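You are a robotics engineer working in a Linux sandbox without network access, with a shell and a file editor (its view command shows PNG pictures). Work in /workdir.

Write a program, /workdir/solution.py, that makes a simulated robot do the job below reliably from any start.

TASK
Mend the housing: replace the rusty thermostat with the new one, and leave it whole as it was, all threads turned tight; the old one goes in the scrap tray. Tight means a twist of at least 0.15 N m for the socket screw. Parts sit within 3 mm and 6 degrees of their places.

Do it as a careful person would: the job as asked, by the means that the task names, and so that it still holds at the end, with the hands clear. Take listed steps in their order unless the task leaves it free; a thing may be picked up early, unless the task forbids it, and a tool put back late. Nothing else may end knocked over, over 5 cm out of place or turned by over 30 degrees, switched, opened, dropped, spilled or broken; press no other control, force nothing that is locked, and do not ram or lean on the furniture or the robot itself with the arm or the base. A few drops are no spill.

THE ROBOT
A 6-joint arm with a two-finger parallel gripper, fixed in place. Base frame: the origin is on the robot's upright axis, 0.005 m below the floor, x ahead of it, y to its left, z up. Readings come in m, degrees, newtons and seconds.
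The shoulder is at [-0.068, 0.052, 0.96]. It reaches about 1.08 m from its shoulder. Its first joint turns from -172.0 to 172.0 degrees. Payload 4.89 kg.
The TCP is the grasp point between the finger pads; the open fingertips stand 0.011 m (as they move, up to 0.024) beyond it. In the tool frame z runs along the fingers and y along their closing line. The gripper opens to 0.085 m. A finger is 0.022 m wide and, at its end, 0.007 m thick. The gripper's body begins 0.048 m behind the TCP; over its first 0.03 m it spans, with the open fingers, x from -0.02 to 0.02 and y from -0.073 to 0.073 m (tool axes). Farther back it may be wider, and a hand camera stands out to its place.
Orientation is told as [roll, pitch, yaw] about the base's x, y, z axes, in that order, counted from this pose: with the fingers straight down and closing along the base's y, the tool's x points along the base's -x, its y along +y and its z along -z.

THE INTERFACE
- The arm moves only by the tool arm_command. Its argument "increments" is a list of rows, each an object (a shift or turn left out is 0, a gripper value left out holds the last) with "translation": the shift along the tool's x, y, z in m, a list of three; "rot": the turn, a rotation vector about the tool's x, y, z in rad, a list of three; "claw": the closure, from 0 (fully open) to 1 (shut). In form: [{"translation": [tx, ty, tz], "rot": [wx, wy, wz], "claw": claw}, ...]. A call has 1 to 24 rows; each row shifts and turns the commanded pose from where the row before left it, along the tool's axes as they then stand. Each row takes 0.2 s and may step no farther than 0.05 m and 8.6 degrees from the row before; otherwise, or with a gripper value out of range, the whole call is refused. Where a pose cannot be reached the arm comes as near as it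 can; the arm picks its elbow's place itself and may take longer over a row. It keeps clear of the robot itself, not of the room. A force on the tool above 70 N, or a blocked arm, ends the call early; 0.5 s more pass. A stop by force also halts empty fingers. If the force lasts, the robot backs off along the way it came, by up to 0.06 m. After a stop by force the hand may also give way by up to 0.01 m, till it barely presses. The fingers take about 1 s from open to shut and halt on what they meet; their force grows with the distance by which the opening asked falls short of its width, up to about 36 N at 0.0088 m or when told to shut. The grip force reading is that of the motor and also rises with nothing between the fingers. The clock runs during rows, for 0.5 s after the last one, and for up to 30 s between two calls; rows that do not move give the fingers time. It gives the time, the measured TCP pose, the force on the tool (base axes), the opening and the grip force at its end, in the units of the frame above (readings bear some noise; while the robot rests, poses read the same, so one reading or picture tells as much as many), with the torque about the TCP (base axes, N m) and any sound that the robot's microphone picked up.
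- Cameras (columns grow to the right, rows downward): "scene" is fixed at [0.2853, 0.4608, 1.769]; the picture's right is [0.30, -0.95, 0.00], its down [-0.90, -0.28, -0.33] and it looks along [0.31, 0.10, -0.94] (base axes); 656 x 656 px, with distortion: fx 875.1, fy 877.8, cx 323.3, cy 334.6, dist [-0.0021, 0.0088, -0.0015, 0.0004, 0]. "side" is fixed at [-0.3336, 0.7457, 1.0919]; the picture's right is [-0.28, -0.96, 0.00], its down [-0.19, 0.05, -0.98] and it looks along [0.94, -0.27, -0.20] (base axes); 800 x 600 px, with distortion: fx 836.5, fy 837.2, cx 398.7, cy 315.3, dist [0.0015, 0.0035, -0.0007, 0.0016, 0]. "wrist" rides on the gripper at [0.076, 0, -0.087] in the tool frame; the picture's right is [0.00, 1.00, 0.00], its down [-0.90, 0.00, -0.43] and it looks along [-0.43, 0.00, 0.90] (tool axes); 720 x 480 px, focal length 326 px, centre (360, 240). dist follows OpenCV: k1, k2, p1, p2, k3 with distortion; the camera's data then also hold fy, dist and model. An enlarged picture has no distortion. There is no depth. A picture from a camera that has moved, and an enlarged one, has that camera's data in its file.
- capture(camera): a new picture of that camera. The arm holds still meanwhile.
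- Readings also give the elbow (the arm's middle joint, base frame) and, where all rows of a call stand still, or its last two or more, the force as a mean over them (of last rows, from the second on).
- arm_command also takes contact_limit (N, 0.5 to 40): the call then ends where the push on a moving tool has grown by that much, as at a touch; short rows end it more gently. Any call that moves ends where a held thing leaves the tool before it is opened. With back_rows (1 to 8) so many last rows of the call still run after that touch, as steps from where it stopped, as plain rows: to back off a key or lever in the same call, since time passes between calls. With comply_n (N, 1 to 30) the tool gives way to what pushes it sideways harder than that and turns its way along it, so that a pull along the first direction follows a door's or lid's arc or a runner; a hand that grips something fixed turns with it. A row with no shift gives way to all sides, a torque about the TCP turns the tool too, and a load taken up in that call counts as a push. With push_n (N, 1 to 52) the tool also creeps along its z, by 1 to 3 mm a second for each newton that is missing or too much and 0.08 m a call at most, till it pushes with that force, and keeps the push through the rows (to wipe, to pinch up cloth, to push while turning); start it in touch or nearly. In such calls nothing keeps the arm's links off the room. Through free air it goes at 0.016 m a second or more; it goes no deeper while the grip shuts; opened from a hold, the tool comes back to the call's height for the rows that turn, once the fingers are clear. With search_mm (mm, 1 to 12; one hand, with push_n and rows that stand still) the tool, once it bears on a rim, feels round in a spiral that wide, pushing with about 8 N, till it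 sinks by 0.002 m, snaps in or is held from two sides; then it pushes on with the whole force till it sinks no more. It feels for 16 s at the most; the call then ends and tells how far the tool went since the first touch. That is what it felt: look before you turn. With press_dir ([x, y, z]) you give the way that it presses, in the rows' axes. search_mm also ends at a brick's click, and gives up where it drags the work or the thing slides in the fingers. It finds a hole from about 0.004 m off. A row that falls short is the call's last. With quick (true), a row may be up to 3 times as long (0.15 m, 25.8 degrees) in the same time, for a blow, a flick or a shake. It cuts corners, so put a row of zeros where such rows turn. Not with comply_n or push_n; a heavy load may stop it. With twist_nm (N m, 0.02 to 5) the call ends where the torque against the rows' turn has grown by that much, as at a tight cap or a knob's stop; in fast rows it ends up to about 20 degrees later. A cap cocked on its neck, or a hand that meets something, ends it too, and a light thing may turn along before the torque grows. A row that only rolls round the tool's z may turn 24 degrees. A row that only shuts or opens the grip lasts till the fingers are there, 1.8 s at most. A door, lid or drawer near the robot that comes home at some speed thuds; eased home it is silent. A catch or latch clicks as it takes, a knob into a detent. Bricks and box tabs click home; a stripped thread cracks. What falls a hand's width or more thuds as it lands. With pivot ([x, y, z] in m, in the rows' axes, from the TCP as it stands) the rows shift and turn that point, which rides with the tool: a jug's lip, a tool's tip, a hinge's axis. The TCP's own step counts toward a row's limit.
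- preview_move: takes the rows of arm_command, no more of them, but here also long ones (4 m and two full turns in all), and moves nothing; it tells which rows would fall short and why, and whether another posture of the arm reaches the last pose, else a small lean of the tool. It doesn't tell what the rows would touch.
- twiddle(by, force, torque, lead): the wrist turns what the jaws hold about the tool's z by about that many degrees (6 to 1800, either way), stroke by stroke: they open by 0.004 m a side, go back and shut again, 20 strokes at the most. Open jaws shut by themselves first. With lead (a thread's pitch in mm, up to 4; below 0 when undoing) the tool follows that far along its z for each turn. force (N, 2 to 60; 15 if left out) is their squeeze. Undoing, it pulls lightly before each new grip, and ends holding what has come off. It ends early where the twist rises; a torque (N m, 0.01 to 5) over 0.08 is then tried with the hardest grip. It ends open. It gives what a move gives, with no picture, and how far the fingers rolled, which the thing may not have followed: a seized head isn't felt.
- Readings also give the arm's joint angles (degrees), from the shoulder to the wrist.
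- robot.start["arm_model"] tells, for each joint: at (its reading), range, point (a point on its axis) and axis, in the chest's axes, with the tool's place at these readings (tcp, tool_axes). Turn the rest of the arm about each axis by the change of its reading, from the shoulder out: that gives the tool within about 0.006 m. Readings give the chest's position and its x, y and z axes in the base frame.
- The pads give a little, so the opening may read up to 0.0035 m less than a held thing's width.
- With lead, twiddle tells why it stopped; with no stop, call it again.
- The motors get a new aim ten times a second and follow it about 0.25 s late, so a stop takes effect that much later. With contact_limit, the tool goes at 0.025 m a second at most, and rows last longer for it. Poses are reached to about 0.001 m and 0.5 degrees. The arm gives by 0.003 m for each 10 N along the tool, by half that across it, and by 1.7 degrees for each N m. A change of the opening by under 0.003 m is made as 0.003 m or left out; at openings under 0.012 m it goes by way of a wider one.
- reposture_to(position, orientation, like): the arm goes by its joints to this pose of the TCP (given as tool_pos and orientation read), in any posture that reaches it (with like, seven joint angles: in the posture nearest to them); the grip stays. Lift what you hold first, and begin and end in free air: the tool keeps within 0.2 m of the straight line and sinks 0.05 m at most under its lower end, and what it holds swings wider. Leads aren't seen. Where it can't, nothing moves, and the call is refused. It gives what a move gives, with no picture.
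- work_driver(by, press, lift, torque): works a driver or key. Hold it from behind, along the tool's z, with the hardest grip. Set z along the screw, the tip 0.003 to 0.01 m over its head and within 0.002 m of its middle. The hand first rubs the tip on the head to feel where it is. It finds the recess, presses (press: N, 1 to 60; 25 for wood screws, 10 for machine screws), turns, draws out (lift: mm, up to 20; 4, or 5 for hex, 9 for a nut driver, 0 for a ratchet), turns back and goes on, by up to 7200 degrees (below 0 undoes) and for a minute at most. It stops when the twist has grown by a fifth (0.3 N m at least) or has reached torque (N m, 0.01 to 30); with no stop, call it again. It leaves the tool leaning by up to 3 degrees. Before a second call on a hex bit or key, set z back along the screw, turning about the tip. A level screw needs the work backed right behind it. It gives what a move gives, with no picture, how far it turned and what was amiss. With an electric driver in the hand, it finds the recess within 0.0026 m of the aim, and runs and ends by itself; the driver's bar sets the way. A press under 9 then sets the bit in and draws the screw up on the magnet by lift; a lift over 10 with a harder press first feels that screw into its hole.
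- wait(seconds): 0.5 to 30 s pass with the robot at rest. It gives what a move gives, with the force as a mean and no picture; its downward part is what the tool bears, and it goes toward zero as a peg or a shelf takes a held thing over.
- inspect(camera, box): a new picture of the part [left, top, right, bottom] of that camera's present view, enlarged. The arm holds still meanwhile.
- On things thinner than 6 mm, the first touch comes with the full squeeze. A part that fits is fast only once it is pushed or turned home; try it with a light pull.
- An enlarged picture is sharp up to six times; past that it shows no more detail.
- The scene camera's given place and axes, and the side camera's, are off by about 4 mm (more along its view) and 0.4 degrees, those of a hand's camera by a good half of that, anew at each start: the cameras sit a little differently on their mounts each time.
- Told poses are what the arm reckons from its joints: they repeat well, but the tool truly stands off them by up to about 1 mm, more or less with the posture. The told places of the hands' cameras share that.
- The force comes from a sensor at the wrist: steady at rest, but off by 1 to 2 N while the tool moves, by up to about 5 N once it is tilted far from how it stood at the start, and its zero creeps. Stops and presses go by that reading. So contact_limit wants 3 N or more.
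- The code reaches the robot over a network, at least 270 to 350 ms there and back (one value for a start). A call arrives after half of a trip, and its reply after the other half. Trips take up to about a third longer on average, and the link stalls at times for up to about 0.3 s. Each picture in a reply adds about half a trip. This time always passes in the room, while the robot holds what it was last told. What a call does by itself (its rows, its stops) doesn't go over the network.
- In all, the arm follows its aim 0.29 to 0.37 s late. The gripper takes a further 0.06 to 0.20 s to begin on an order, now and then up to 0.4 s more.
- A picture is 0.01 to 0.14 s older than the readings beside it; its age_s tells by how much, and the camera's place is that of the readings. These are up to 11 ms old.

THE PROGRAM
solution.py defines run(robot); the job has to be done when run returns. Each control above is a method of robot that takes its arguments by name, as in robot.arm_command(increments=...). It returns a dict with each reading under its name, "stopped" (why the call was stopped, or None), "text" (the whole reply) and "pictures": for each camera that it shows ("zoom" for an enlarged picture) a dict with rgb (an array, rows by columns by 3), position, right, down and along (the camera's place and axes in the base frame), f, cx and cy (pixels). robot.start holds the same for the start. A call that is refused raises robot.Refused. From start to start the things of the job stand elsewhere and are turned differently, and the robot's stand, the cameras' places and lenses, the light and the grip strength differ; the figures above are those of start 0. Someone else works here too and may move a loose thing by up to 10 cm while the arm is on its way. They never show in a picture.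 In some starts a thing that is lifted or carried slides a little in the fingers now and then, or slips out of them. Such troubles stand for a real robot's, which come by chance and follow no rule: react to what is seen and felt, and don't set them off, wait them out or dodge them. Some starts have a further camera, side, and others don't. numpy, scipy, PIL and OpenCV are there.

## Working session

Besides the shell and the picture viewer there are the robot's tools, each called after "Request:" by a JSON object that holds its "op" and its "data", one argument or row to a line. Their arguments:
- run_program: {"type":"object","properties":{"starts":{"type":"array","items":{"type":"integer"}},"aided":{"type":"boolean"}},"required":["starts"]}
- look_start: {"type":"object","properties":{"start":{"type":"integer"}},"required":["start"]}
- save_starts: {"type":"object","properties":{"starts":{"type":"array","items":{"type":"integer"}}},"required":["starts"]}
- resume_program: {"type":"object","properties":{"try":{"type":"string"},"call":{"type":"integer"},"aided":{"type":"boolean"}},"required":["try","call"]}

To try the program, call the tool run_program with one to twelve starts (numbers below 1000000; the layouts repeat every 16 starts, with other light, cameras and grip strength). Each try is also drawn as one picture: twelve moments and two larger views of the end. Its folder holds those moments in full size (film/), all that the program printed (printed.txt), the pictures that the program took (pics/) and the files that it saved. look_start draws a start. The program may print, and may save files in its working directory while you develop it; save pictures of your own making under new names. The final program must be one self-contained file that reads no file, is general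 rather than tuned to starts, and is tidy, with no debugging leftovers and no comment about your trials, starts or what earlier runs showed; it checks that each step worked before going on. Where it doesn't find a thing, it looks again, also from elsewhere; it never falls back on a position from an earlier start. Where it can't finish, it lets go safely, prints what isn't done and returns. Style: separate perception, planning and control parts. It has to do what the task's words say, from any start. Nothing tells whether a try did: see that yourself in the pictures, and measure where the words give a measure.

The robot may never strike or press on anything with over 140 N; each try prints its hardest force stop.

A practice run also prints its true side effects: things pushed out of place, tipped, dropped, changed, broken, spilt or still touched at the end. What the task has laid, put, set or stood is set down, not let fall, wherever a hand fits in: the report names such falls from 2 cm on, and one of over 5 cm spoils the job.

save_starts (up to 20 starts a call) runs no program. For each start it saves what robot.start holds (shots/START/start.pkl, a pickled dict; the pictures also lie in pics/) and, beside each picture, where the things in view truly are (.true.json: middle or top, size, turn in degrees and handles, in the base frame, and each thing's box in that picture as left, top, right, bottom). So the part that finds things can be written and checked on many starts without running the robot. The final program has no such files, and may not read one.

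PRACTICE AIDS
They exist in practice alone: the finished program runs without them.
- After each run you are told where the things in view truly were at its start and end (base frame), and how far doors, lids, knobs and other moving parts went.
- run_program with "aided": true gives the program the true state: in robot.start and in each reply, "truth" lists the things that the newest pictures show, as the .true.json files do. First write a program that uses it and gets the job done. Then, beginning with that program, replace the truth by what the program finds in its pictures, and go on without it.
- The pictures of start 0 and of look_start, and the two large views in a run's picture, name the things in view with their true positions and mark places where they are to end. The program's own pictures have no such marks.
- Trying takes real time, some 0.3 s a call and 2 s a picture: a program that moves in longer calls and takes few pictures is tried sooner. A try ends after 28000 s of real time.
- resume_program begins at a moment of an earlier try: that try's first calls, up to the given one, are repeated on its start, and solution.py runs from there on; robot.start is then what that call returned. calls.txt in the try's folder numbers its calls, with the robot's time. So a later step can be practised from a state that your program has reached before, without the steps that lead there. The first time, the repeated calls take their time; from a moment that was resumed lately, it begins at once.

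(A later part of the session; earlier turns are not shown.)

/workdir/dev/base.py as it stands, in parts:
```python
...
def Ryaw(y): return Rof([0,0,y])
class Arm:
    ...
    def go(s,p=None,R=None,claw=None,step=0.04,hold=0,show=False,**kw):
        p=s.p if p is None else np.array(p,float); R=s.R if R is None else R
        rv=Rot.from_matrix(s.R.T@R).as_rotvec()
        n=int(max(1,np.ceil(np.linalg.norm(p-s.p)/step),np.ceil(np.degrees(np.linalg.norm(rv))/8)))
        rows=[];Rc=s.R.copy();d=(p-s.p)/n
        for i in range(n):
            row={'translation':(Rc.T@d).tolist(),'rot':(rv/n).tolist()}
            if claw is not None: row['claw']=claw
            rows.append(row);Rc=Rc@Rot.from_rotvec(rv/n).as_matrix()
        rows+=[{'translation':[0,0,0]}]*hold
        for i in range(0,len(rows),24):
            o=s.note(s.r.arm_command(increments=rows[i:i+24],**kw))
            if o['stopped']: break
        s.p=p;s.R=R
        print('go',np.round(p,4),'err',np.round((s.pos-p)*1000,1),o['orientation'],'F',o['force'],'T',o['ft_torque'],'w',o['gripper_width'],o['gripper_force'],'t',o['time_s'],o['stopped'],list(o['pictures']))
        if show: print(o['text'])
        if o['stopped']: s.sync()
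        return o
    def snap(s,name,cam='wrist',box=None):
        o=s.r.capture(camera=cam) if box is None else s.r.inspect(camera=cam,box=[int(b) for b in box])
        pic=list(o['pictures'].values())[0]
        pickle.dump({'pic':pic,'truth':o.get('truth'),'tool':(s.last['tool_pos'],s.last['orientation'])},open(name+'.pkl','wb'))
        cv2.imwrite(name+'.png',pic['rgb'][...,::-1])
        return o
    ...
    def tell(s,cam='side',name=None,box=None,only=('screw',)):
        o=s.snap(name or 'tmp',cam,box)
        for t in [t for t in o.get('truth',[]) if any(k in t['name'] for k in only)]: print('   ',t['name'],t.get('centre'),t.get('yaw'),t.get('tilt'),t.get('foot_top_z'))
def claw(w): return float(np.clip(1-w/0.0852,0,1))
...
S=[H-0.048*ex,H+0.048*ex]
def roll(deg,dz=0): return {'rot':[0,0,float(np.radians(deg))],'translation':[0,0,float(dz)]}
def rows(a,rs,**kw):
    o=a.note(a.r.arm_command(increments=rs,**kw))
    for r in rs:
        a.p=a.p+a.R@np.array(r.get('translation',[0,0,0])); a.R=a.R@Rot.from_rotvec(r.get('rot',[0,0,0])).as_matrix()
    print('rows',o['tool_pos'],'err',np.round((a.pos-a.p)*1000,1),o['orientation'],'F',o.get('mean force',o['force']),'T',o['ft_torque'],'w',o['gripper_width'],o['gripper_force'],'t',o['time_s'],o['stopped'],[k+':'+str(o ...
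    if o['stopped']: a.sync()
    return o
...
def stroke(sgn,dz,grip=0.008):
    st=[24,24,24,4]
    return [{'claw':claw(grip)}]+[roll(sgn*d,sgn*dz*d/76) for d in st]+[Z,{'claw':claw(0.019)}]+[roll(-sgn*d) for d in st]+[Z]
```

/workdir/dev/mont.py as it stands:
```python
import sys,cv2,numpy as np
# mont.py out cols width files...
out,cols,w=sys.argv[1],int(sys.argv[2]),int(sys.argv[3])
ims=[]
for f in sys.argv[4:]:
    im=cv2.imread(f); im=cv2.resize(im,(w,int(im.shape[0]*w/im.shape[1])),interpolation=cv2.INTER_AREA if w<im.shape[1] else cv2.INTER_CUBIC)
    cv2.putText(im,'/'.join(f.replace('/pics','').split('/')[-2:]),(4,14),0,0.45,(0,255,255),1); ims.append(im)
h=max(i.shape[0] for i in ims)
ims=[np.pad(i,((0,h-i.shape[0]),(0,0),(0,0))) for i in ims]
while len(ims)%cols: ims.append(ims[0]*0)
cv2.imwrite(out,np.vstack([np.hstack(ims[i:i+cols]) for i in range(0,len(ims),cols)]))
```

View /workdir/pics/a.png

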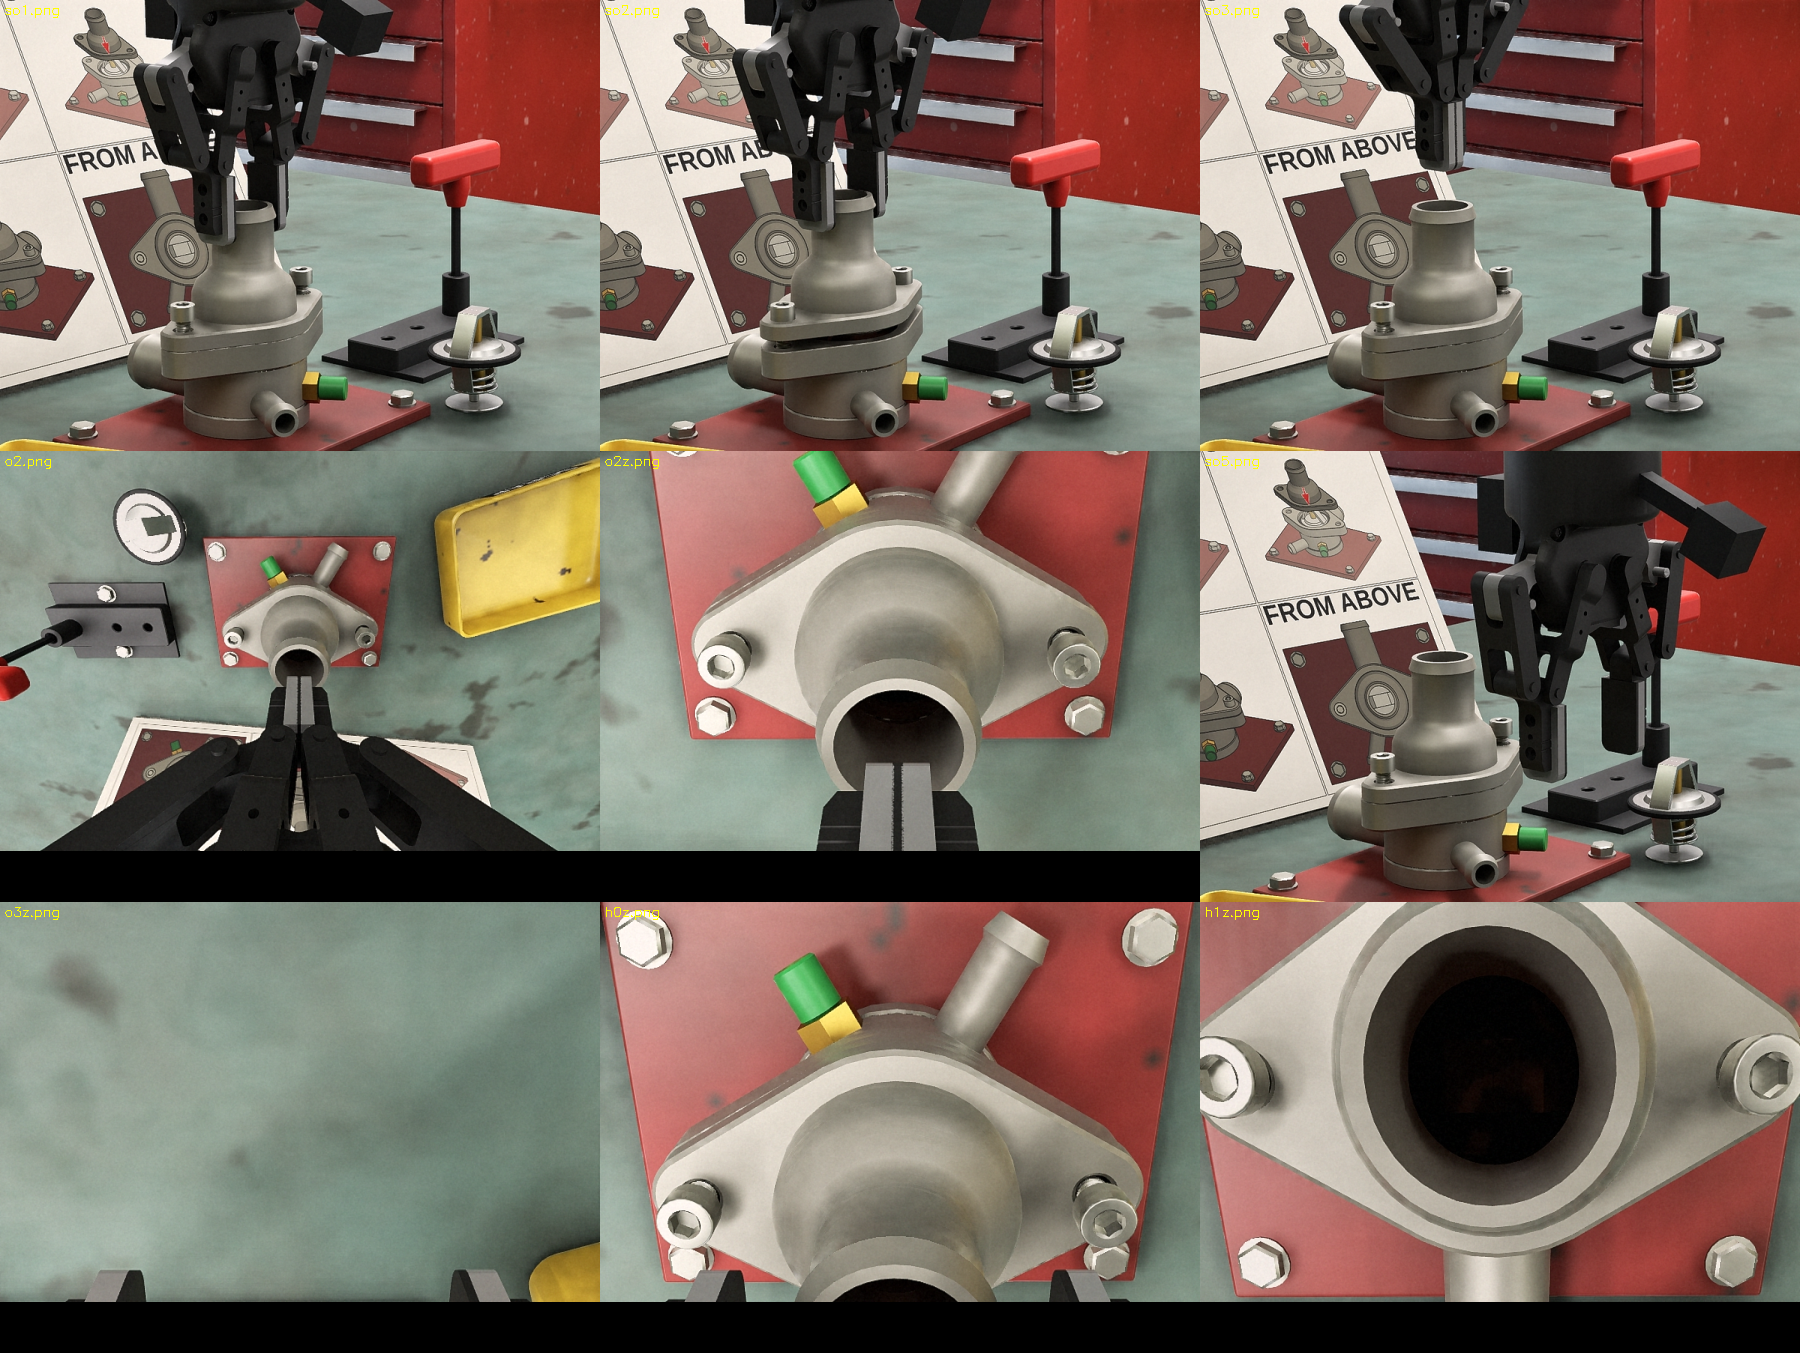

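```bash
cd /workdir; cat dev/base.py > solution.py; cat >> solution.py <<'E'
def run(robot):
    a=Arm(robot)
    B=[200,240,460,440]
    a.go(a.p+ez*0.06)
    for k in (0,1):
        a.go(S[k]+ez*0.18,Ryaw(yaw+180*k-38) if k==0 else Ryaw(yaw+60),claw=claw(0.02))
        a.go(R=Ryaw(yaw+180*k-38))
        a.go(S[k]+ez*0.12)
        a.go(S[k]+ez*0.099,step=0.003)
        for i in range(5):
            rows(a,stroke(-1,0.00125*76/360,[0.008,0.003][k]))
            a.tell('wrist','s%d_%d'%(k,i),[280,200,440,360])
            rows(a,[{'claw':claw(0.008)},Z,Z])
            a.go(a.p+ez*0.002,step=0.001,hold=3)
            a.go(a.p-ez*0.002,step=0.001,hold=3)
            rows(a,[{'claw':claw(0.02)},Z,Z])
        a.go(S[k]+ez*0.18)
    a.go(H+ez*0.18,Ryaw(yaw+90),claw=claw(0.055))
    a.snap('o0',box=[240,120,480,280])
    a.go(H+ez*0.133)
    rows(a,[{'claw':1},Z,Z])
    a.snap('o1'); a.tell('side','so1',B,only=('screw','outlet'))
    for i in range(3):
        a.go(a.p+ez*0.005,step=0.001,hold=3)
    a.tell('side','so2',B,only=('screw','outlet'))
    if a.last['force'][2]<-8: return
    a.go(a.p+ez*0.03,step=0.005,hold=3)
    a.snap('o2'); a.tell('side','so3',B,only=('screw','outlet'))
    a.snap('o2z',box=[225,130,495,310])
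    P=H-0.13*ey-0.04*ex
    a.go(P+ez*0.18,step=0.02)
    a.go(P+ez*0.10,step=0.02)
    a.go(P+ez*0.07,step=0.001,contact_limit=4)
    a.tell('side','so4',B,only=('screw','outlet'))
    rows(a,[{'claw':claw(0.055)},Z,Z])
    a.go(P+ez*0.12,step=0.02)
    a.snap('o3z',box=[225,110,495,290]); a.tell('side','so5',[220,280,480,500],only=('screw','outlet'))
    a.go(H+ez*0.14)
    a.snap('h0z',box=[225,110,495,290])
    a.go(H+ez*0.12+ey*0.076)
    a.snap('h1z',box=[210,0,510,200])
E
```

```text
(no output)
```

Request:
{"op": "resume_program", "data": {
  "try": "runs/007_start0",
  "call": 87,
  "aided": true
}}

```text
start 0: the program ran to its end; ended at 471 s after 81 calls; force stops 1, the hardest at 70 N; side effects: th outlet is still touched; picture: runs/008_start0/film.png
truly, at the start (base frame, m): new thermostat middle [0.675, 0.446, 0.773], turned -41.0 degrees; water outlet middle [0.66, 0.583, 0.839], turned -52.0 degrees; socket screw middle [0.631, 0.62, 0.81], turned -52.0 degrees; socket screw middle [0.69, 0.545, 0.81], turned -52.0 degrees; rusty thermostat middle [0.66, 0.583, 0.797], turned -52.0 degrees; scrap top [0.498, 0.706, 0.749], turned -34.0 degrees
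truly, at the end (base frame, m): new thermostat middle [0.675, 0.446, 0.773], turned -41.0 degrees; water outlet middle [0.66, 0.583, 0.846], turned -52.0 degrees; socket screw middle [0.631, 0.62, 0.817], turned -86.0 degrees; socket screw middle [0.69, 0.545, 0.817], turned -146.0 degrees; rusty thermostat middle [0.66, 0.583, 0.797], turned -52.0 degrees; scrap top [0.498, 0.706, 0.749], turned -34.0 degrees; hex key middle [0.807, 0.419, 0.818], turned -52.0 degrees; scrap tray middle [0.498, 0.706, 0.762], turned -34.0 degrees; leaflet middle [0.86, 0.737, 0.878], turned -58.0 degrees
 0.  -0.1 -1.5] [0.0, 0.0, 90.0] F [0.0, -0.4, -5.1] T [-0.01, -0.01, 0.02] w 0.0127 16.9 t 435.4 None []
go [0.6899 0.5449 0.8451] err [ 0.1 -0.1  0.5] [0.1, 0.0, 90.0] F [-0.2, -0.2, 0.9] T [-0.01, 0.05, 0.02] w 0.0127 17.7 t 437.6 None []
rows [0.69, 0.5448, 0.8456] err [ 0.1 -0.1  0.5] [0.1, 0.0, 90.0] F [-0.09, 0.06, 0.55] T [-0.04, 0.02, 0.01] w 0.0199 0.1 t 439.4 None []
rows [0.6899, 0.5446, 0.846] err [ 0.  -0.3  0.7] [0.0, 0.0, 90.0] F [-0.4, 0.6, 0.4] T [-0.11, -0.04, 0.0] w 0.0187 0.0 t 443.4 None []
    socket screw [0.631, 0.62, 0.817] -86.0 0 [0.803, 0.831]
    socket screw [0.69, 0.545, 0.817] -147.0 0 [0.803, 0.831]
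rows [0.69, 0.5447, 0.8459] err [ 0.1 -0.2  0.6] [0.0, 0.1, 90.0] F [0.38, -0.62, 0.66] T [-0.15, 0.0, -0.01] w 0.0132 19.0 t 445.9 None []
go [0.6899 0.5449 0.8473] err [ 0.1 -0.2 -1.4] [0.0, 0.1, 90.0] F [1.4, -1.7, -3.1] T [-0.17, 0.02, 0.0] w 0.0132 18.4 t 448.0 None []
go [0.6899 0.5449 0.8453] err [ 0.1 -0.2  0.6] [0.0, 0.1, 90.0] F [0.5, -2.3, 0.7] T [-0.18, 0.02, 0.0] w 0.0132 18.7 t 450.3 None []
rows [0.6897, 0.5458, 0.846] err [-0.2  0.9  0.7] [0.0, 0.1, 90.0] F [0.01, -0.19, 0.39] T [-0.03, -0.01, 0.0] w 0.0204 0.2 t 452.1 None []
go [0.6899 0.5449 0.925 ] err [-0.4  0.8 -0.4] [0.0, 0.1, 90.0] F [0.7, -0.3, 0.3] T [0.04, 0.1, 0.0] w 0.0204 0.1 t 453.5 None []
go [0.6603 0.5827 0.925 ] err [-0.7  0.4  0.3] [-0.2, 0.2, 37.9] F [0.4, -0.2, 1.1] T [0.02, 0.04, 0.01] w 0.0552 0.1 t 455.9 None []
go [0.6603 0.5827 0.878 ] err [-0.5  0.5  0. ] [-0.2, 0.3, 38.0] F [0.5, -0.1, 0.8] T [-0.01, 0.07, 0.01] w 0.0552 0.1 t 458.0 None []
rows [0.66, 0.5829, 0.8781] err [-0.3  0.2  0.1] [-0.2, 0.2, 38.0] F [0.93, -0.55, 1.21] T [-0.01, 0.06, 0.0] w 0.034 36.1 t 460.2 None []
    water outlet [0.66, 0.583, 0.839] -52.0 0 [0.803, 0.875]
    socket screw [0.631, 0.62, 0.817] -86.0 0 [0.803, 0.831]
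    socket screw [0.69, 0.545, 0.817] -146.0 0 [0.803, 0.831]
go [0.6603 0.5827 0.883 ] err [-0.7  0.4 -0.6] [-0.2, 0.2, 38.0] F [0.7, 0.1, -1.2] T [-0.02, 0.1, 0.0] w 0.034 35.1 t 464.3 None []
go [0.6603 0.5827 0.888 ] err [-0.3  0.3 -2.7] [0.0, 0.3, 38.0] F [0.6, -1.0, -4.3] T [0.12, 0.15, -0.02] w 0.034 36.3 t 467.2 None []
go [0.6603 0.5827 0.893 ] err [-0.2  0.4 -7.7] [0.0, 0.4, 38.0] F [-0.5, -1.7, -19.1] T [0.1, 0.15, -0.01] w 0.034 35.9 t 469.9 None []
    water outlet [0.66, 0.583, 0.846] -52.0 0 [0.81, 0.882]
    socket screw [0.631, 0.62, 0.817] -86.0 0 [0.803, 0.831]
    socket screw [0.69, 0.545, 0.817] -146.0 0 [0.803, 0.831]
```

```bash
cd /workdir; cd runs/008*; cat printed.txt | cut -c1-200 | sed 's/rows \[[^]]*\]//; s/err \[[^]]*\] \[[^]]*\]//' | grep -v "w 0.01[89]" | head -75;  python3 ../../dev/mont.py ../../pics/a.png 3 600 so1.png so2.png so3.png o2.png o2z.png so5.png o3z.png h0z.png h1z.png
```

```text
go [0.7199 0.6298 0.9241]  F [-0.2, -0.3, 0.4] T [0.04, -0.03, -0.01] w 0.0552 0.1 t 300.4 None []
    socket screw [0.631, 0.62, 0.816] -29.0 0 [0.802, 0.83]
    socket screw [0.69, 0.545, 0.816] -165.0 0 [0.802, 0.83]
  F [-0.66, -0.15, 0.8] T [-0.01, -0.08, 0.0] w 0.0132 18.4 t 315.5 None []
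go [0.6307 0.6205 0.8463]  F [-1.4, -0.2, -4.7] T [-0.03, -0.19, 0.0] w 0.0132 18.5 t 317.7 None []
go [0.6307 0.6205 0.8443]  F [-1.0, -0.3, 0.7] T [-0.03, -0.1, 0.0] w 0.0132 17.8 t 320.0 None []
  F [-0.87, -0.17, 0.78] T [-0.03, -0.12, 0.0] w 0.0204 0.1 t 322.1 None []
    socket screw [0.631, 0.62, 0.816] 47.0 0 [0.802, 0.83]
    socket screw [0.69, 0.545, 0.816] -165.0 0 [0.802, 0.83]
  F [0.55, -0.04, 0.98] T [-0.02, -0.01, -0.01] w 0.0127 19.6 t 328.8 None []
go [0.6307 0.6205 0.8465]  F [-0.3, -0.3, -4.7] T [-0.01, -0.02, -0.01] w 0.0127 19.6 t 331.0 None []
go [0.6307 0.6205 0.8445]  F [-0.3, -0.3, 1.1] T [-0.03, 0.0, -0.01] w 0.0127 19.4 t 333.2 None []
    socket screw [0.631, 0.62, 0.817] 123.0 0 [0.803, 0.831]
    socket screw [0.69, 0.545, 0.816] -165.0 0 [0.802, 0.83]
  F [0.38, -0.3, 0.41] T [0.01, -0.01, -0.01] w 0.0132 14.5 t 341.8 None []
go [0.6307 0.6205 0.8468]  F [0.1, -0.6, -4.5] T [0.01, 0.06, -0.02] w 0.0132 14.6 t 344.1 None []
go [0.6307 0.6205 0.8448]  F [-0.1, -0.5, 0.3] T [0.01, 0.05, -0.01] w 0.0132 14.6 t 346.2 None []
    socket screw [0.631, 0.62, 0.817] -159.0 0 [0.803, 0.831]
    socket screw [0.69, 0.545, 0.816] -165.0 0 [0.802, 0.83]
  F [0.31, -0.73, 1.13] T [0.13, 0.03, 0.02] w 0.0127 19.0 t 354.6 None []
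go [0.6307 0.6205 0.8471]  F [0.1, -1.1, -4.4] T [0.08, 0.06, 0.02] w 0.0127 20.0 t 356.8 None []
go [0.6307 0.6205 0.8451]  F [0.1, -1.4, 1.1] T [0.13, 0.09, 0.02] w 0.0127 19.1 t 359.0 None []
    socket screw [0.631, 0.62, 0.817] -86.0 0 [0.803, 0.831]
    socket screw [0.69, 0.545, 0.816] -165.0 0 [0.802, 0.83]
  F [-0.33, -0.26, 0.15] T [-0.01, -0.06, 0.0] w 0.0132 19.0 t 367.8 None []
go [0.6307 0.6205 0.8473]  F [-0.9, -0.7, -5.5] T [0.04, -0.12, 0.01] w 0.0132 18.7 t 370.0 None []
go [0.6307 0.6205 0.8453]  F [-0.8, -0.7, 0.0] T [0.03, -0.08, 0.01] w 0.0132 18.9 t 372.2 None []
  F [-0.45, -0.31, 0.17] T [0.01, -0.09, 0.0] w 0.0204 0.2 t 374.1 None []
go [0.6307 0.6205 0.925 ]  F [0.3, -0.2, 0.5] T [0.01, 0.04, 0.0] w 0.0204 0.0 t 375.4 None []
go [0.6899 0.5449 0.925 ]  F [-0.2, 0.9, 1.0] T [-0.15, -0.02, 0.0] w 0.0204 0.1 t 379.0 None []
go [0.6899 0.5449 0.925 ]  F [0.0, -0.9, 0.3] T [0.12, 0.0, 0.01] w 0.0204 0.1 t 382.2 None []
go [0.6899 0.5449 0.865 ]  F [0.8, 0.0, 0.6] T [-0.02, 0.12, 0.01] w 0.0204 0.1 t 383.6 None []
go [0.6899 0.5449 0.844 ]  F [0.3, -0.2, 0.8] T [0.02, 0.04, 0.01] w 0.0204 0.0 t 386.1 None []
    socket screw [0.631, 0.62, 0.817] -86.0 0 [0.803, 0.831]
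    socket screw [0.69, 0.545, 0.816] -89.0 0 [0.802, 0.83]
  F [0.43, -0.24, 0.83] T [0.03, -0.03, 0.0] w 0.0132 19.0 t 392.9 None []
go [0.6899 0.5449 0.8463]  F [-0.5, -0.3, -5.0] T [0.01, -0.05, -0.01] w 0.0132 18.8 t 395.1 None []
go [0.6899 0.5449 0.8443]  F [-0.4, -0.6, 1.0] T [0.03, 0.03, -0.01] w 0.0132 19.3 t 397.4 None []
  F [-0.22, -0.33, 0.71] T [0.04, -0.01, 0.0] w 0.0204 0.0 t 399.2 None []
    socket screw [0.631, 0.62, 0.817] -86.0 0 [0.803, 0.831]
    socket screw [0.69, 0.545, 0.816] -13.0 0 [0.802, 0.83]
  F [0.83, -0.07, 0.78] T [-0.01, 0.04, -0.01] w 0.0127 19.3 t 405.8 None []
go [0.6899 0.5449 0.8465]  F [0.0, -0.5, -5.0] T [0.03, 0.01, 0.0] w 0.0127 19.7 t 408.0 None []
go [0.6899 0.5449 0.8445]  F [-0.2, -0.3, 0.8] T [0.0, 0.03, 0.0] w 0.0127 19.3 t 410.2 None []
    socket screw [0.631, 0.62, 0.817] -86.0 0 [0.803, 0.831]
    socket screw [0.69, 0.545, 0.817] 64.0 0 [0.803, 0.831]
  F [2.15, 0.57, 0.63] T [0.06, 0.0, 0.01] w 0.0132 19.7 t 418.6 None []
go [0.6899 0.5449 0.8468]  F [4.5, 1.4, -0.9] T [0.1, -0.07, 0.0] w 0.0132 19.9 t 420.8 None []
go [0.6899 0.5449 0.8448]  F [-0.1, -0.6, 0.9] T [0.03, -0.04, 0.0] w 0.0132 20.1 t 423.9 None []
    socket screw [0.631, 0.62, 0.817] -86.0 0 [0.803, 0.831]
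    socket screw [0.69, 0.545, 0.817] 140.0 0 [0.803, 0.831]
  F [1.6, 0.21, 0.55] T [-0.04, -0.1, 0.02] w 0.0127 17.1 t 433.2 None []
go [0.6899 0.5449 0.8471]  F [0.0, -0.4, -5.1] T [-0.01, -0.01, 0.02] w 0.0127 16.9 t 435.4 None []
go [0.6899 0.5449 0.8451]  F [-0.2, -0.2, 0.9] T [-0.01, 0.05, 0.02] w 0.0127 17.7 t 437.6 None []
    socket screw [0.631, 0.62, 0.817] -86.0 0 [0.803, 0.831]
    socket screw [0.69, 0.545, 0.817] -147.0 0 [0.803, 0.831]
  F [0.38, -0.62, 0.66] T [-0.15, 0.0, -0.01] w 0.0132 19.0 t 445.9 None []
go [0.6899 0.5449 0.8473]  F [1.4, -1.7, -3.1] T [-0.17, 0.02, 0.0] w 0.0132 18.4 t 448.0 None []
go [0.6899 0.5449 0.8453]  F [0.5, -2.3, 0.7] T [-0.18, 0.02, 0.0] w 0.0132 18.7 t 450.3 None []
  F [0.01, -0.19, 0.39] T [-0.03, -0.01, 0.0] w 0.0204 0.2 t 452.1 None []
go [0.6899 0.5449 0.925 ]  F [0.7, -0.3, 0.3] T [0.04, 0.1, 0.0] w 0.0204 0.1 t 453.5 None []
go [0.6603 0.5827 0.925 ]  F [0.4, -0.2, 1.1] T [0.02, 0.04, 0.01] w 0.0552 0.1 t 455.9 None []
go [0.6603 0.5827 0.878 ]  F [0.5, -0.1, 0.8] T [-0.01, 0.07, 0.01] w 0.0552 0.1 t 458.0 None []
  F [0.93, -0.55, 1.21] T [-0.01, 0.06, 0.0] w 0.034 36.1 t 460.2 None []
    water outlet [0.66, 0.583, 0.839] -52.0 0 [0.803, 0.875]
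    socket screw [0.631, 0.62, 0.817] -86.0 0 [0.803, 0.831]
    socket screw [0.69, 0.545, 0.817] -146.0 0 [0.803, 0.831]
go [0.6603 0.5827 0.883 ]  F [0.7, 0.1, -1.2] T [-0.02, 0.1, 0.0] w 0.034 35.1 t 464.3 None []
go [0.6603 0.5827 0.888 ]  F [0.6, -1.0, -4.3] T [0.12, 0.15, -0.02] w 0.034 36.3 t 467.2 None []
go [0.6603 0.5827 0.893 ]  F [-0.5, -1.7, -19.1] T [0.1, 0.15, -0.01] w 0.034 35.9 t 469.9 None []
    water outlet [0.66, 0.583, 0.846] -52.0 0 [0.81, 0.882]
    socket screw [0.631, 0.62, 0.817] -86.0 0 [0.803, 0.831]
    socket screw [0.69, 0.545, 0.817] -146.0 0 [0.803, 0.831][ WARN:0@0.035] global loadsave.cpp:275 findDecoder imread_('so3.png'): can't open/read file: check file path/integrity
Traceback (most recent call last):
  File "/workdir/runs/008_start0/../../dev/mont.py", line 6, in <module>
    im=cv2.imread(f); im=cv2.resize(im,(w,int(im.shape[0]*w/im.shape[1])),interpolation=cv2.INTER_AREA if w<im.shape[1] else cv2.INTER_CUBIC)
                                              ^^^^^^^^
AttributeError: 'NoneType' object has no attribute 'shape'
```

View /workdir/pics/a.png

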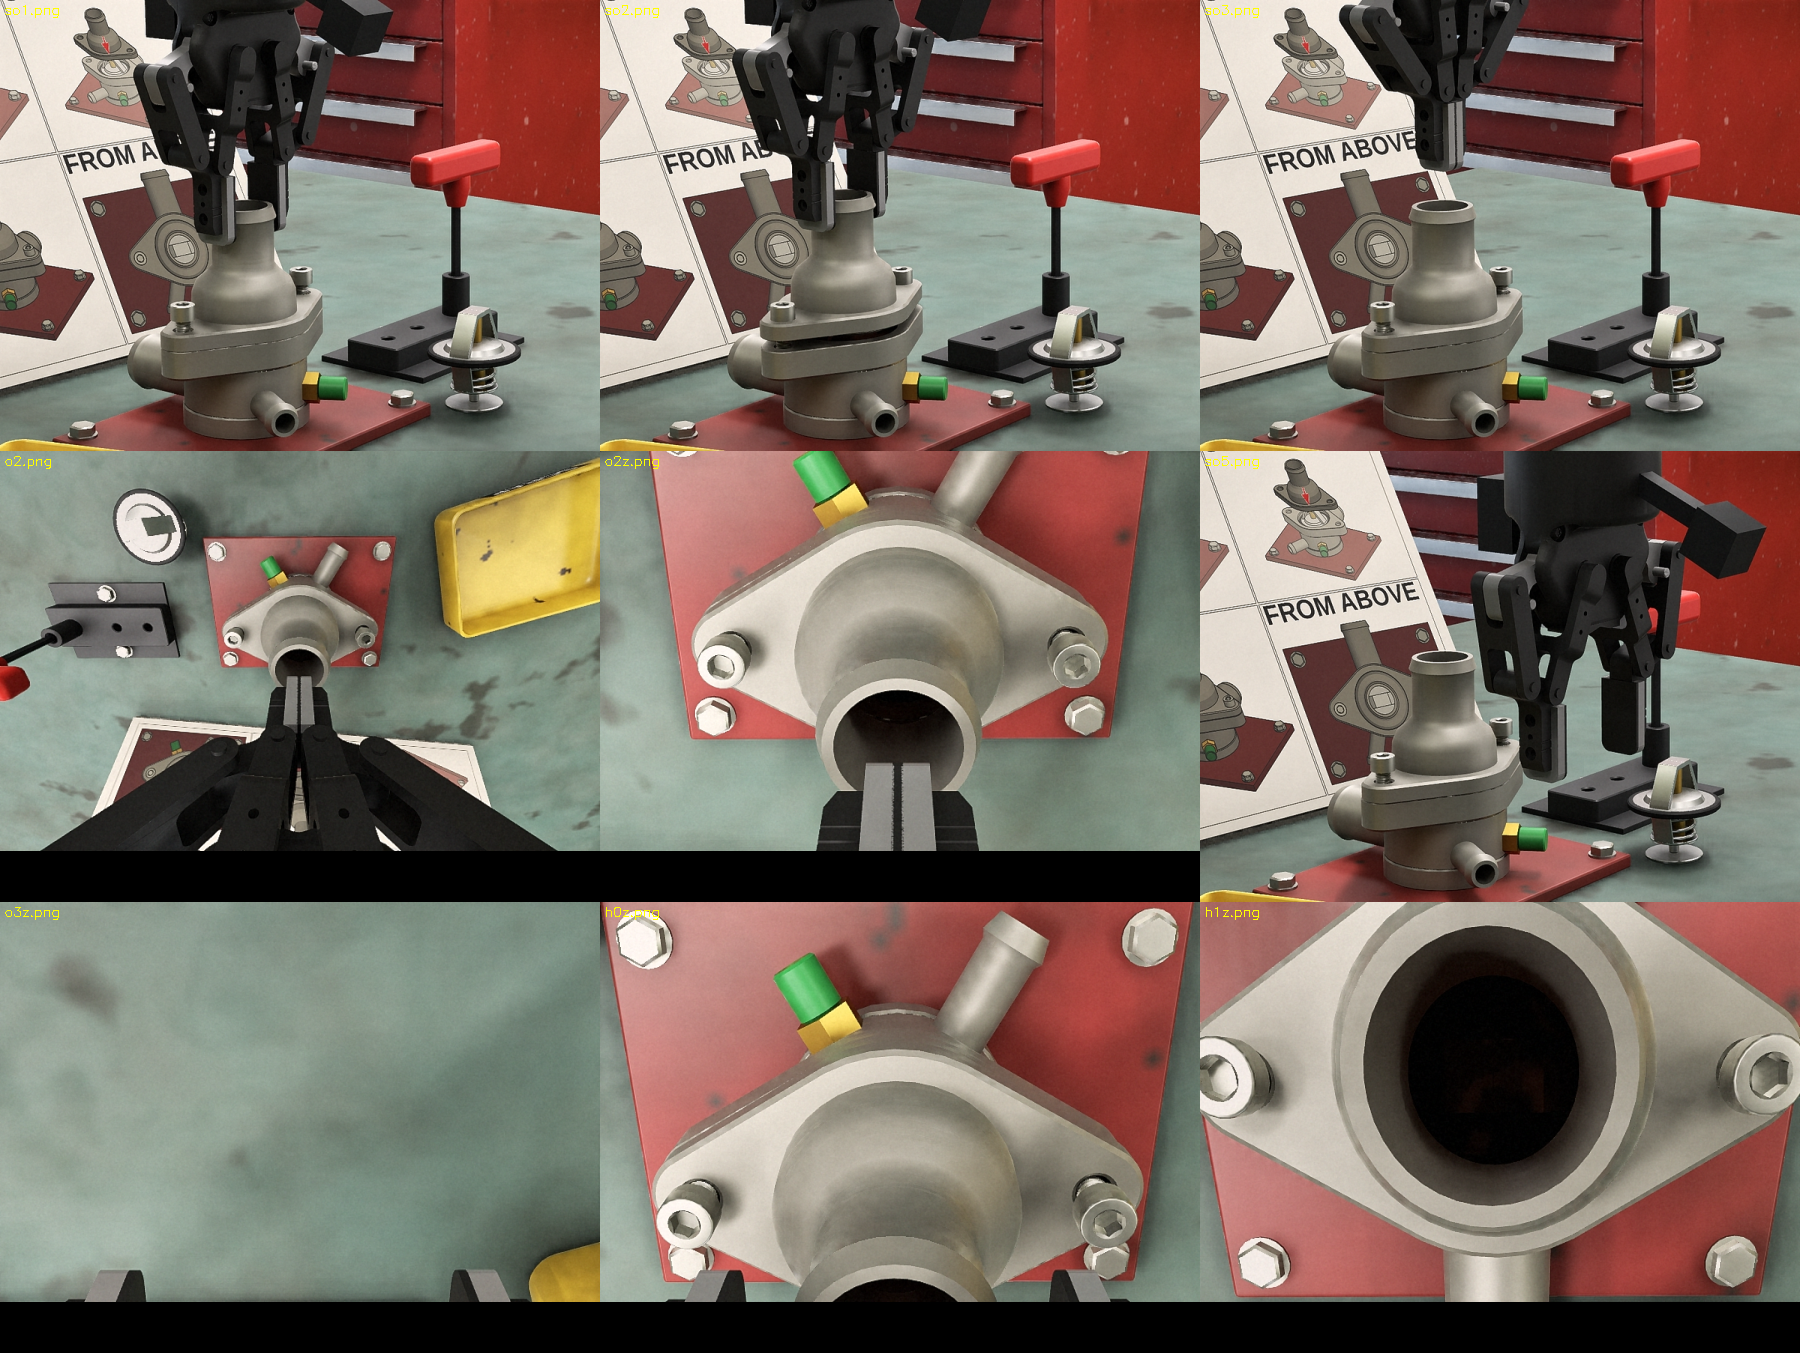

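```bash
cd /workdir; cd runs/008*; grep -n -v "None \[\]" printed.txt | grep -v "socket\|outlet" | cut -c1-300; grep -n "t 41[0-9]\|t 42[0-9]" printed.txt | cut -c1-200; sed -n 45,58p calls.txt; tail -40 calls.txt | head -20
```

```text
4:go [0.6307 0.6205 0.865 ] err [  0.2  -1.5 -25.4] [0.0, 0.0, -90.0] F [0.1, -0.1, 0.6] T [-0.02, 0.02, 0.01] w 0.0199 0.0 t 307.3 stopped in row 2: the force on the tool passed its limit at 70 N (the readings are from after the stop); the commanded pose is now the measured one []
58:go [0.6899 0.5449 0.8445] err [0.  0.1 0.7] [-0.1, -0.1, 90.2] F [-0.2, -0.3, 0.8] T [0.0, 0.03, 0.0] w 0.0127 19.3 t 410.2 None []
59:rows [0.6899, 0.545, 0.8452] err [0.  0.1 0.7] [-0.1, -0.1, 90.2] F [0.24, -0.18, 0.67] T [0.0, 0.03, 0.01] w 0.0199 0.1 t 412.0 None []
60:rows [0.6897, 0.5446, 0.8457] err [-0.2 -0.3  0.9] [-0.1, 0.0, 90.1] F [-0.5, -0.1, 1.0] T [-0.01, -0.05, -0.01] w 0.0187 0.1 t 415.9 None []
63:rows [0.6898, 0.5455, 0.8447] err [-0.1  0.6 -0.1] [-0.2, 0.0, 90.1] F [2.15, 0.57, 0.63] T [0.06, 0.0, 0.01] w 0.0132 19.7 t 418.6 None []
64:go [0.6899 0.5449 0.8468] err [-0.1  0.6 -2.1] [-0.3, -0.1, 90.1] F [4.5, 1.4, -0.9] T [0.1, -0.07, 0.0] w 0.0132 19.9 t 420.8 None []
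65:go [0.6899 0.5449 0.8448] err [-0.1  0.6 -0.1] [-0.2, 0.0, 90.1] F [-0.1, -0.6, 0.9] T [0.03, -0.04, 0.0] w 0.0132 20.1 t 423.9 None []
66:rows [0.6893, 0.5453, 0.8454] err [-0.6  0.4  0.6] [-0.2, 0.0, 90.1] F [0.54, -0.83, 0.05] T [0.12, 0.09, 0.0] w 0.0199 0.0 t 426.6 None []
45 197.4 s arm_command
46 204.7 s arm_command
47 212.1 s arm_command
48 219.8 s arm_command
49 220.2 s inspect
50 228.1 s arm_command
51 228.6 s inspect
52 236.0 s arm_command
53 236.4 s inspect
54 244.1 s arm_command
55 244.4 s inspect
56 246.6 s arm_command
57 248.9 s arm_command
58 251.1 s arm_command
129 390.8 s inspect
130 392.9 s arm_command
131 395.1 s arm_command
132 397.4 s arm_command
133 399.2 s arm_command
134 403.2 s arm_command
135 403.6 s inspect
136 405.8 s arm_command
137 408.0 s arm_command
138 410.2 s arm_command
139 412.0 s arm_command
140 415.9 s arm_command
141 416.4 s inspect
142 418.6 s arm_command
143 420.8 s arm_command
144 423.9 s arm_command
145 426.6 s arm_command
146 430.6 s arm_command
147 430.9 s inspect
148 433.2 s arm_command
```

```bash
cd /workdir; cd runs/008*; head -8 printed.txt | cut -c1-220; python3 ../../dev/mont.py ../../pics/a.png 4 450 s0_0.png s0_2.png s0_3.png s0_4.png s1_0.png s1_2.png s1_3.png s1_4.png
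```

```text
go [0.7199 0.6298 0.9241] err [ -0.5  -1.4 -39. ] [-0.1, -0.3, 37.7] F [-0.2, -0.3, 0.4] T [0.04, -0.03, -0.01] w 0.0552 0.1 t 300.4 None []
go [0.6307 0.6205 0.925 ] err [ -0.5  -1.3 -38.5] [0.2, 0.1, -90.1] F [0.4, -0.4, 0.8] T [0.05, 0.05, 0.0] w 0.0199 0.1 t 304.6 None []
go [0.6307 0.6205 0.925 ] err [ -0.5  -1.4 -38.7] [0.2, 0.1, -90.0] F [0.0, -0.4, 0.9] T [0.06, 0.0, 0.01] w 0.0199 0.0 t 305.7 None []
go [0.6307 0.6205 0.865 ] err [  0.2  -1.5 -25.4] [0.0, 0.0, -90.0] F [0.1, -0.1, 0.6] T [-0.02, 0.02, 0.01] w 0.0199 0.0 t 307.3 stopped in row 2: the force on the tool passed its limit at 70 N (the readings are from af
go [0.6307 0.6205 0.844 ] err [-0.5  0.6  0.1] [0.1, 0.0, -90.0] F [0.4, -0.2, -0.1] T [0.02, 0.05, -0.01] w 0.0199 0.0 t 308.7 None []
rows [0.6306, 0.6206, 0.8442] err [-0.1  0.1 -0.1] [0.1, 0.0, -90.0] F [-0.9, -0.1, 0.9] T [0.0, -0.13, 0.0] w 0.0192 0.0 t 312.9 None []
    socket screw [0.631, 0.62, 0.816] -29.0 0 [0.802, 0.83]
    socket screw [0.69, 0.545, 0.816] -165.0 0 [0.802, 0.83]
```

View /workdir/pics/a.png

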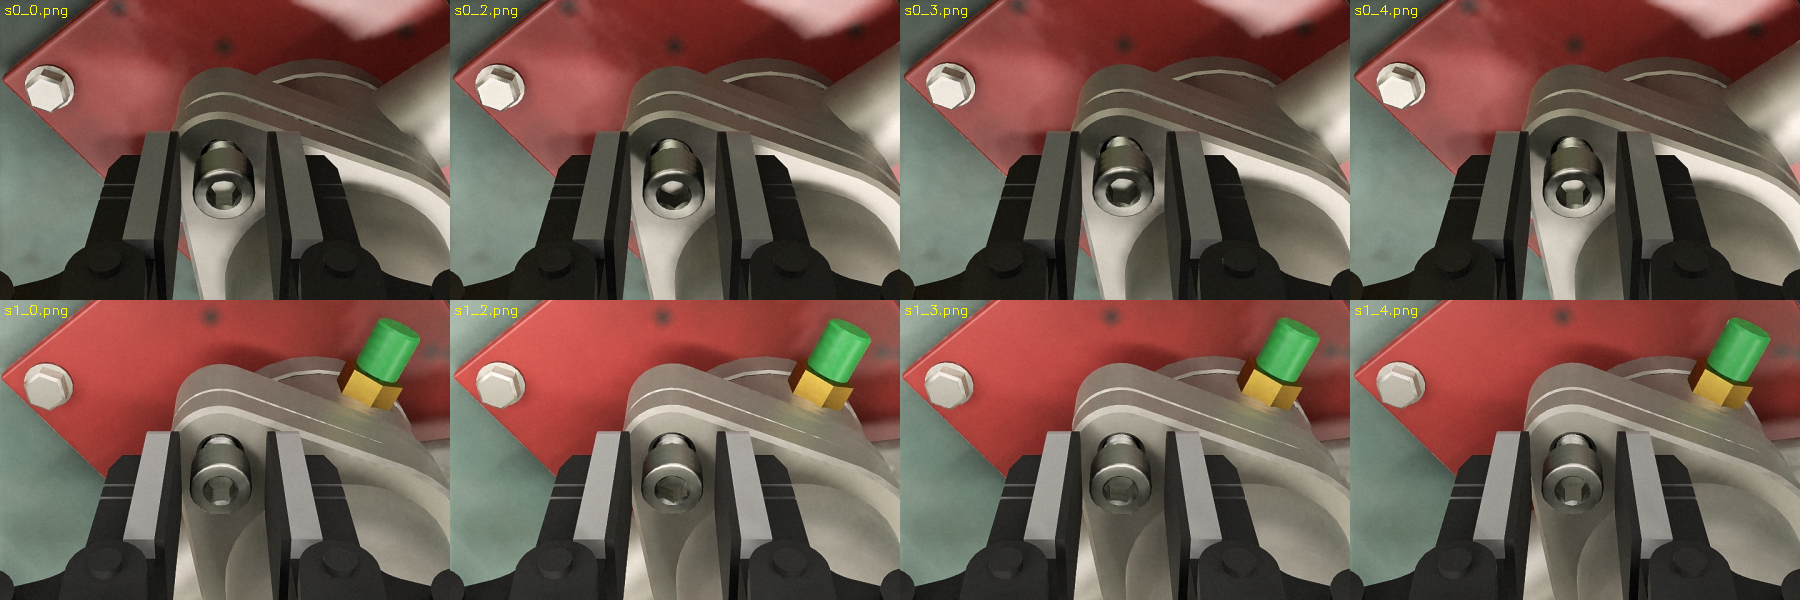

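```bash
cd /workdir; tail -2 runs/008*/calls.txt; sed -i "s/        if o\['stopped'\]: s.sync()/        if o['stopped'] or 'short' in o['text']: print(o['text'].split('\\\\n')[-1]); s.sync()/" dev/base.py; cat dev/base.py > solution.py; cat >> solution.py <<'E'
def run(robot):
    a=Arm(robot)
    a.p=H+ez*0.148; a.R=Ryaw(yaw+90)
    B=[200,240,460,440]
    a.go(H+ez*0.133,step=0.003)
    rows(a,[{'claw':claw(0.055)},Z,Z])
    a.go(H+ez*0.18)
    for k in (0,1):
        a.go(S[k]+ez*0.18,Ryaw(yaw+180*k-38) if k==0 else Ryaw(yaw+60),claw=claw(0.02))
        a.go(R=Ryaw(yaw+180*k-38))
        a.go(S[k]+ez*0.12)
        a.go(S[k]+ez*0.1005,step=0.003)
        for i in range(8):
            rows(a,[{'claw':claw(0.008)},roll(-24,-0.001),roll(-24,-0.0005),roll(-24),roll(-4),Z,Z,Z])
            a.tell('wrist','s%d_%d'%(k,i),[280,200,440,360])
            if a.last['mean force'][2]>-1: break
            rows(a,[roll(0,0.0015),Z,{'claw':claw(0.02)},roll(24),roll(24),roll(24),roll(4),Z])
        a.go(a.p+ez*0.003,step=0.001,hold=3); a.tell('wrist','t',[280,200,440,360])
        a.go(a.p-ez*0.004,step=0.001,hold=3); a.tell('wrist','t',[280,200,440,360])
        rows(a,[{'claw':claw(0.02)},Z,Z]); a.tell('wrist','t',[280,200,440,360])
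        a.go(S[k]+ez*0.18)
    a.go(H+ez*0.18,Ryaw(yaw+90),claw=claw(0.055))
    a.snap('o0',box=[240,120,480,280])
    a.go(H+ez*0.133)
    rows(a,[{'claw':1},Z,Z])
    a.snap('o1'); a.tell('side','so1',B,only=('screw','outlet'))
    for i in range(3):
        a.go(a.p+ez*0.004,step=0.001,hold=3)
    a.tell('side','so2',B,only=('screw','outlet'))
E
```

```text
167 469.9 s arm_command
168 470.3 s inspect
```

Request:
{"op": "resume_program", "data": {
  "try": "runs/008_start0",
  "call": 168,
  "aided": true
}}

```text
start 0: the program ran to its end; ended at 546 s after 42 calls; force stops 1, the hardest at 70 N; side effects: th outlet is still touched; picture: runs/009_start0/film.png
truly, at the start (base frame, m): new thermostat middle [0.675, 0.446, 0.773], turned -41.0 degrees; water outlet middle [0.66, 0.583, 0.839], turned -52.0 degrees; socket screw middle [0.631, 0.62, 0.81], turned -52.0 degrees; socket screw middle [0.69, 0.545, 0.81], turned -52.0 degrees; rusty thermostat middle [0.66, 0.583, 0.797], turned -52.0 degrees; scrap top [0.498, 0.706, 0.749], turned -34.0 degrees
truly, at the end (base frame, m): new thermostat middle [0.675, 0.446, 0.773], turned -41.0 degrees; water outlet middle [0.66, 0.583, 0.851], turned -52.0 degrees; socket screw middle [0.631, 0.621, 0.822], turned -10.0 degrees; socket screw middle [0.69, 0.545, 0.822], turned 5.0 degrees; rusty thermostat middle [0.66, 0.583, 0.797], turned -52.0 degrees; scrap top [0.498, 0.706, 0.749], turned -34.0 degrees; hex key middle [0.807, 0.419, 0.818], turned -52.0 degrees; scrap tray middle [0.498, 0.706, 0.762], turned -34.0 degrees; leaflet middle [0.86, 0.737, 0.878], turned -58.0 degrees
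, 0.831]
rows [0.6895, 0.5445, 0.845] err [-0.4 -0.4 -0.5] [-0.1, -0.1, 90.1] F [0.3, 0.1, 1.3] T [-0.04, 0.05, 0.0] w 0.0204 0.0 t 514.3 None []
rows [0.6897, 0.5449, 0.8468] err [-0.2  0.  -0.2] [-0.1, 0.0, 166.0] F [0.56, -0.29, 0.65] T [-0.05, 0.09, 0.0] w 0.0127 19.8 t 517.2 None []
    socket screw [0.631, 0.62, 0.817] -10.0 0 [0.803, 0.831]
    socket screw [0.69, 0.545, 0.819] 6.0 0 [0.805, 0.833]
go [0.6899 0.5449 0.85  ] err [ 0.   0.3 -0.2] [-0.1, 0.0, 166.0] F [0.4, -0.5, 0.0] T [0.04, 0.06, -0.01] w 0.0127 19.7 t 520.3 None []
    socket screw [0.631, 0.62, 0.817] -10.0 0 [0.803, 0.831]
    socket screw [0.69, 0.545, 0.822] 6.0 0 [0.808, 0.836]
go [0.6899 0.5449 0.846 ] err [ 0.   0.1 -0.4] [-0.1, 0.0, 166.0] F [0.0, -0.6, 0.7] T [0.02, 0.01, 0.01] w 0.0127 19.9 t 523.5 None []
    socket screw [0.631, 0.62, 0.817] -10.0 0 [0.803, 0.831]
    socket screw [0.69, 0.545, 0.818] 6.0 0 [0.804, 0.832]
rows [0.6899, 0.545, 0.8457] err [ 0.   0.1 -0.3] [-0.1, 0.0, 166.0] F [-0.1, -0.21, 0.76] T [0.0, 0.0, 0.01] w 0.0199 0.1 t 525.9 None []
    socket screw [0.631, 0.62, 0.817] -10.0 0 [0.803, 0.831]
    socket screw [0.69, 0.545, 0.817] 5.0 0 [0.803, 0.831]
go [0.6899 0.5449 0.925 ] err [-0.3 -0.2 -0.6] [-0.1, 0.0, 166.0] F [0.1, -0.6, -0.1] T [0.06, 0.01, 0.0] w 0.0199 0.0 t 527.8 None []
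go [0.6603 0.5827 0.925 ] err [-0.5  0.8 -0.3] [0.2, -0.1, 37.8] F [-0.3, -0.2, 0.9] T [0.03, -0.04, 0.01] w 0.0548 0.0 t 532.1 None []
go [0.6603 0.5827 0.878 ] err [-0.3  0.7 -0.3] [0.2, -0.1, 37.9] F [0.1, 0.4, 1.3] T [-0.07, 0.02, 0.02] w 0.0548 0.1 t 534.0 None []
rows [0.6602, 0.583, 0.8778] err [-0.1  0.3 -0.2] [0.1, -0.1, 37.9] F [0.79, -0.07, 1.47] T [-0.16, 0.05, 0.01] w 0.034 35.9 t 536.2 None []
    water outlet [0.66, 0.583, 0.839] -52.0 0 [0.803, 0.875]
    socket screw [0.631, 0.62, 0.817] -10.0 0 [0.803, 0.831]
    socket screw [0.69, 0.545, 0.817] 5.0 0 [0.803, 0.831]
go [0.6603 0.5827 0.882 ] err [-0.5  0.4 -0.8] [0.2, -0.1, 37.9] F [-0.2, 0.4, -0.8] T [-0.07, -0.02, 0.01] w 0.034 35.5 t 540.3 None []
go [0.6603 0.5827 0.886 ] err [-0.6  0.6  0.2] [0.2, -0.1, 37.9] F [-0.4, 0.0, -1.2] T [0.01, -0.04, 0.0] w 0.034 35.8 t 542.9 None []
go [0.6603 0.5827 0.89  ] err [-0.3  0.5 -0.2] [0.2, -0.1, 37.9] F [-0.2, -0.2, -1.7] T [0.02, -0.04, -0.01] w 0.034 35.8 t 545.5 None []
    water outlet [0.66, 0.583, 0.851] -52.0 0 [0.815, 0.887]
    socket screw [0.631, 0.621, 0.822] -10.0 0 [0.808, 0.836]
    socket screw [0.69, 0.545, 0.822] 5.0 0 [0.808, 0.836]
```

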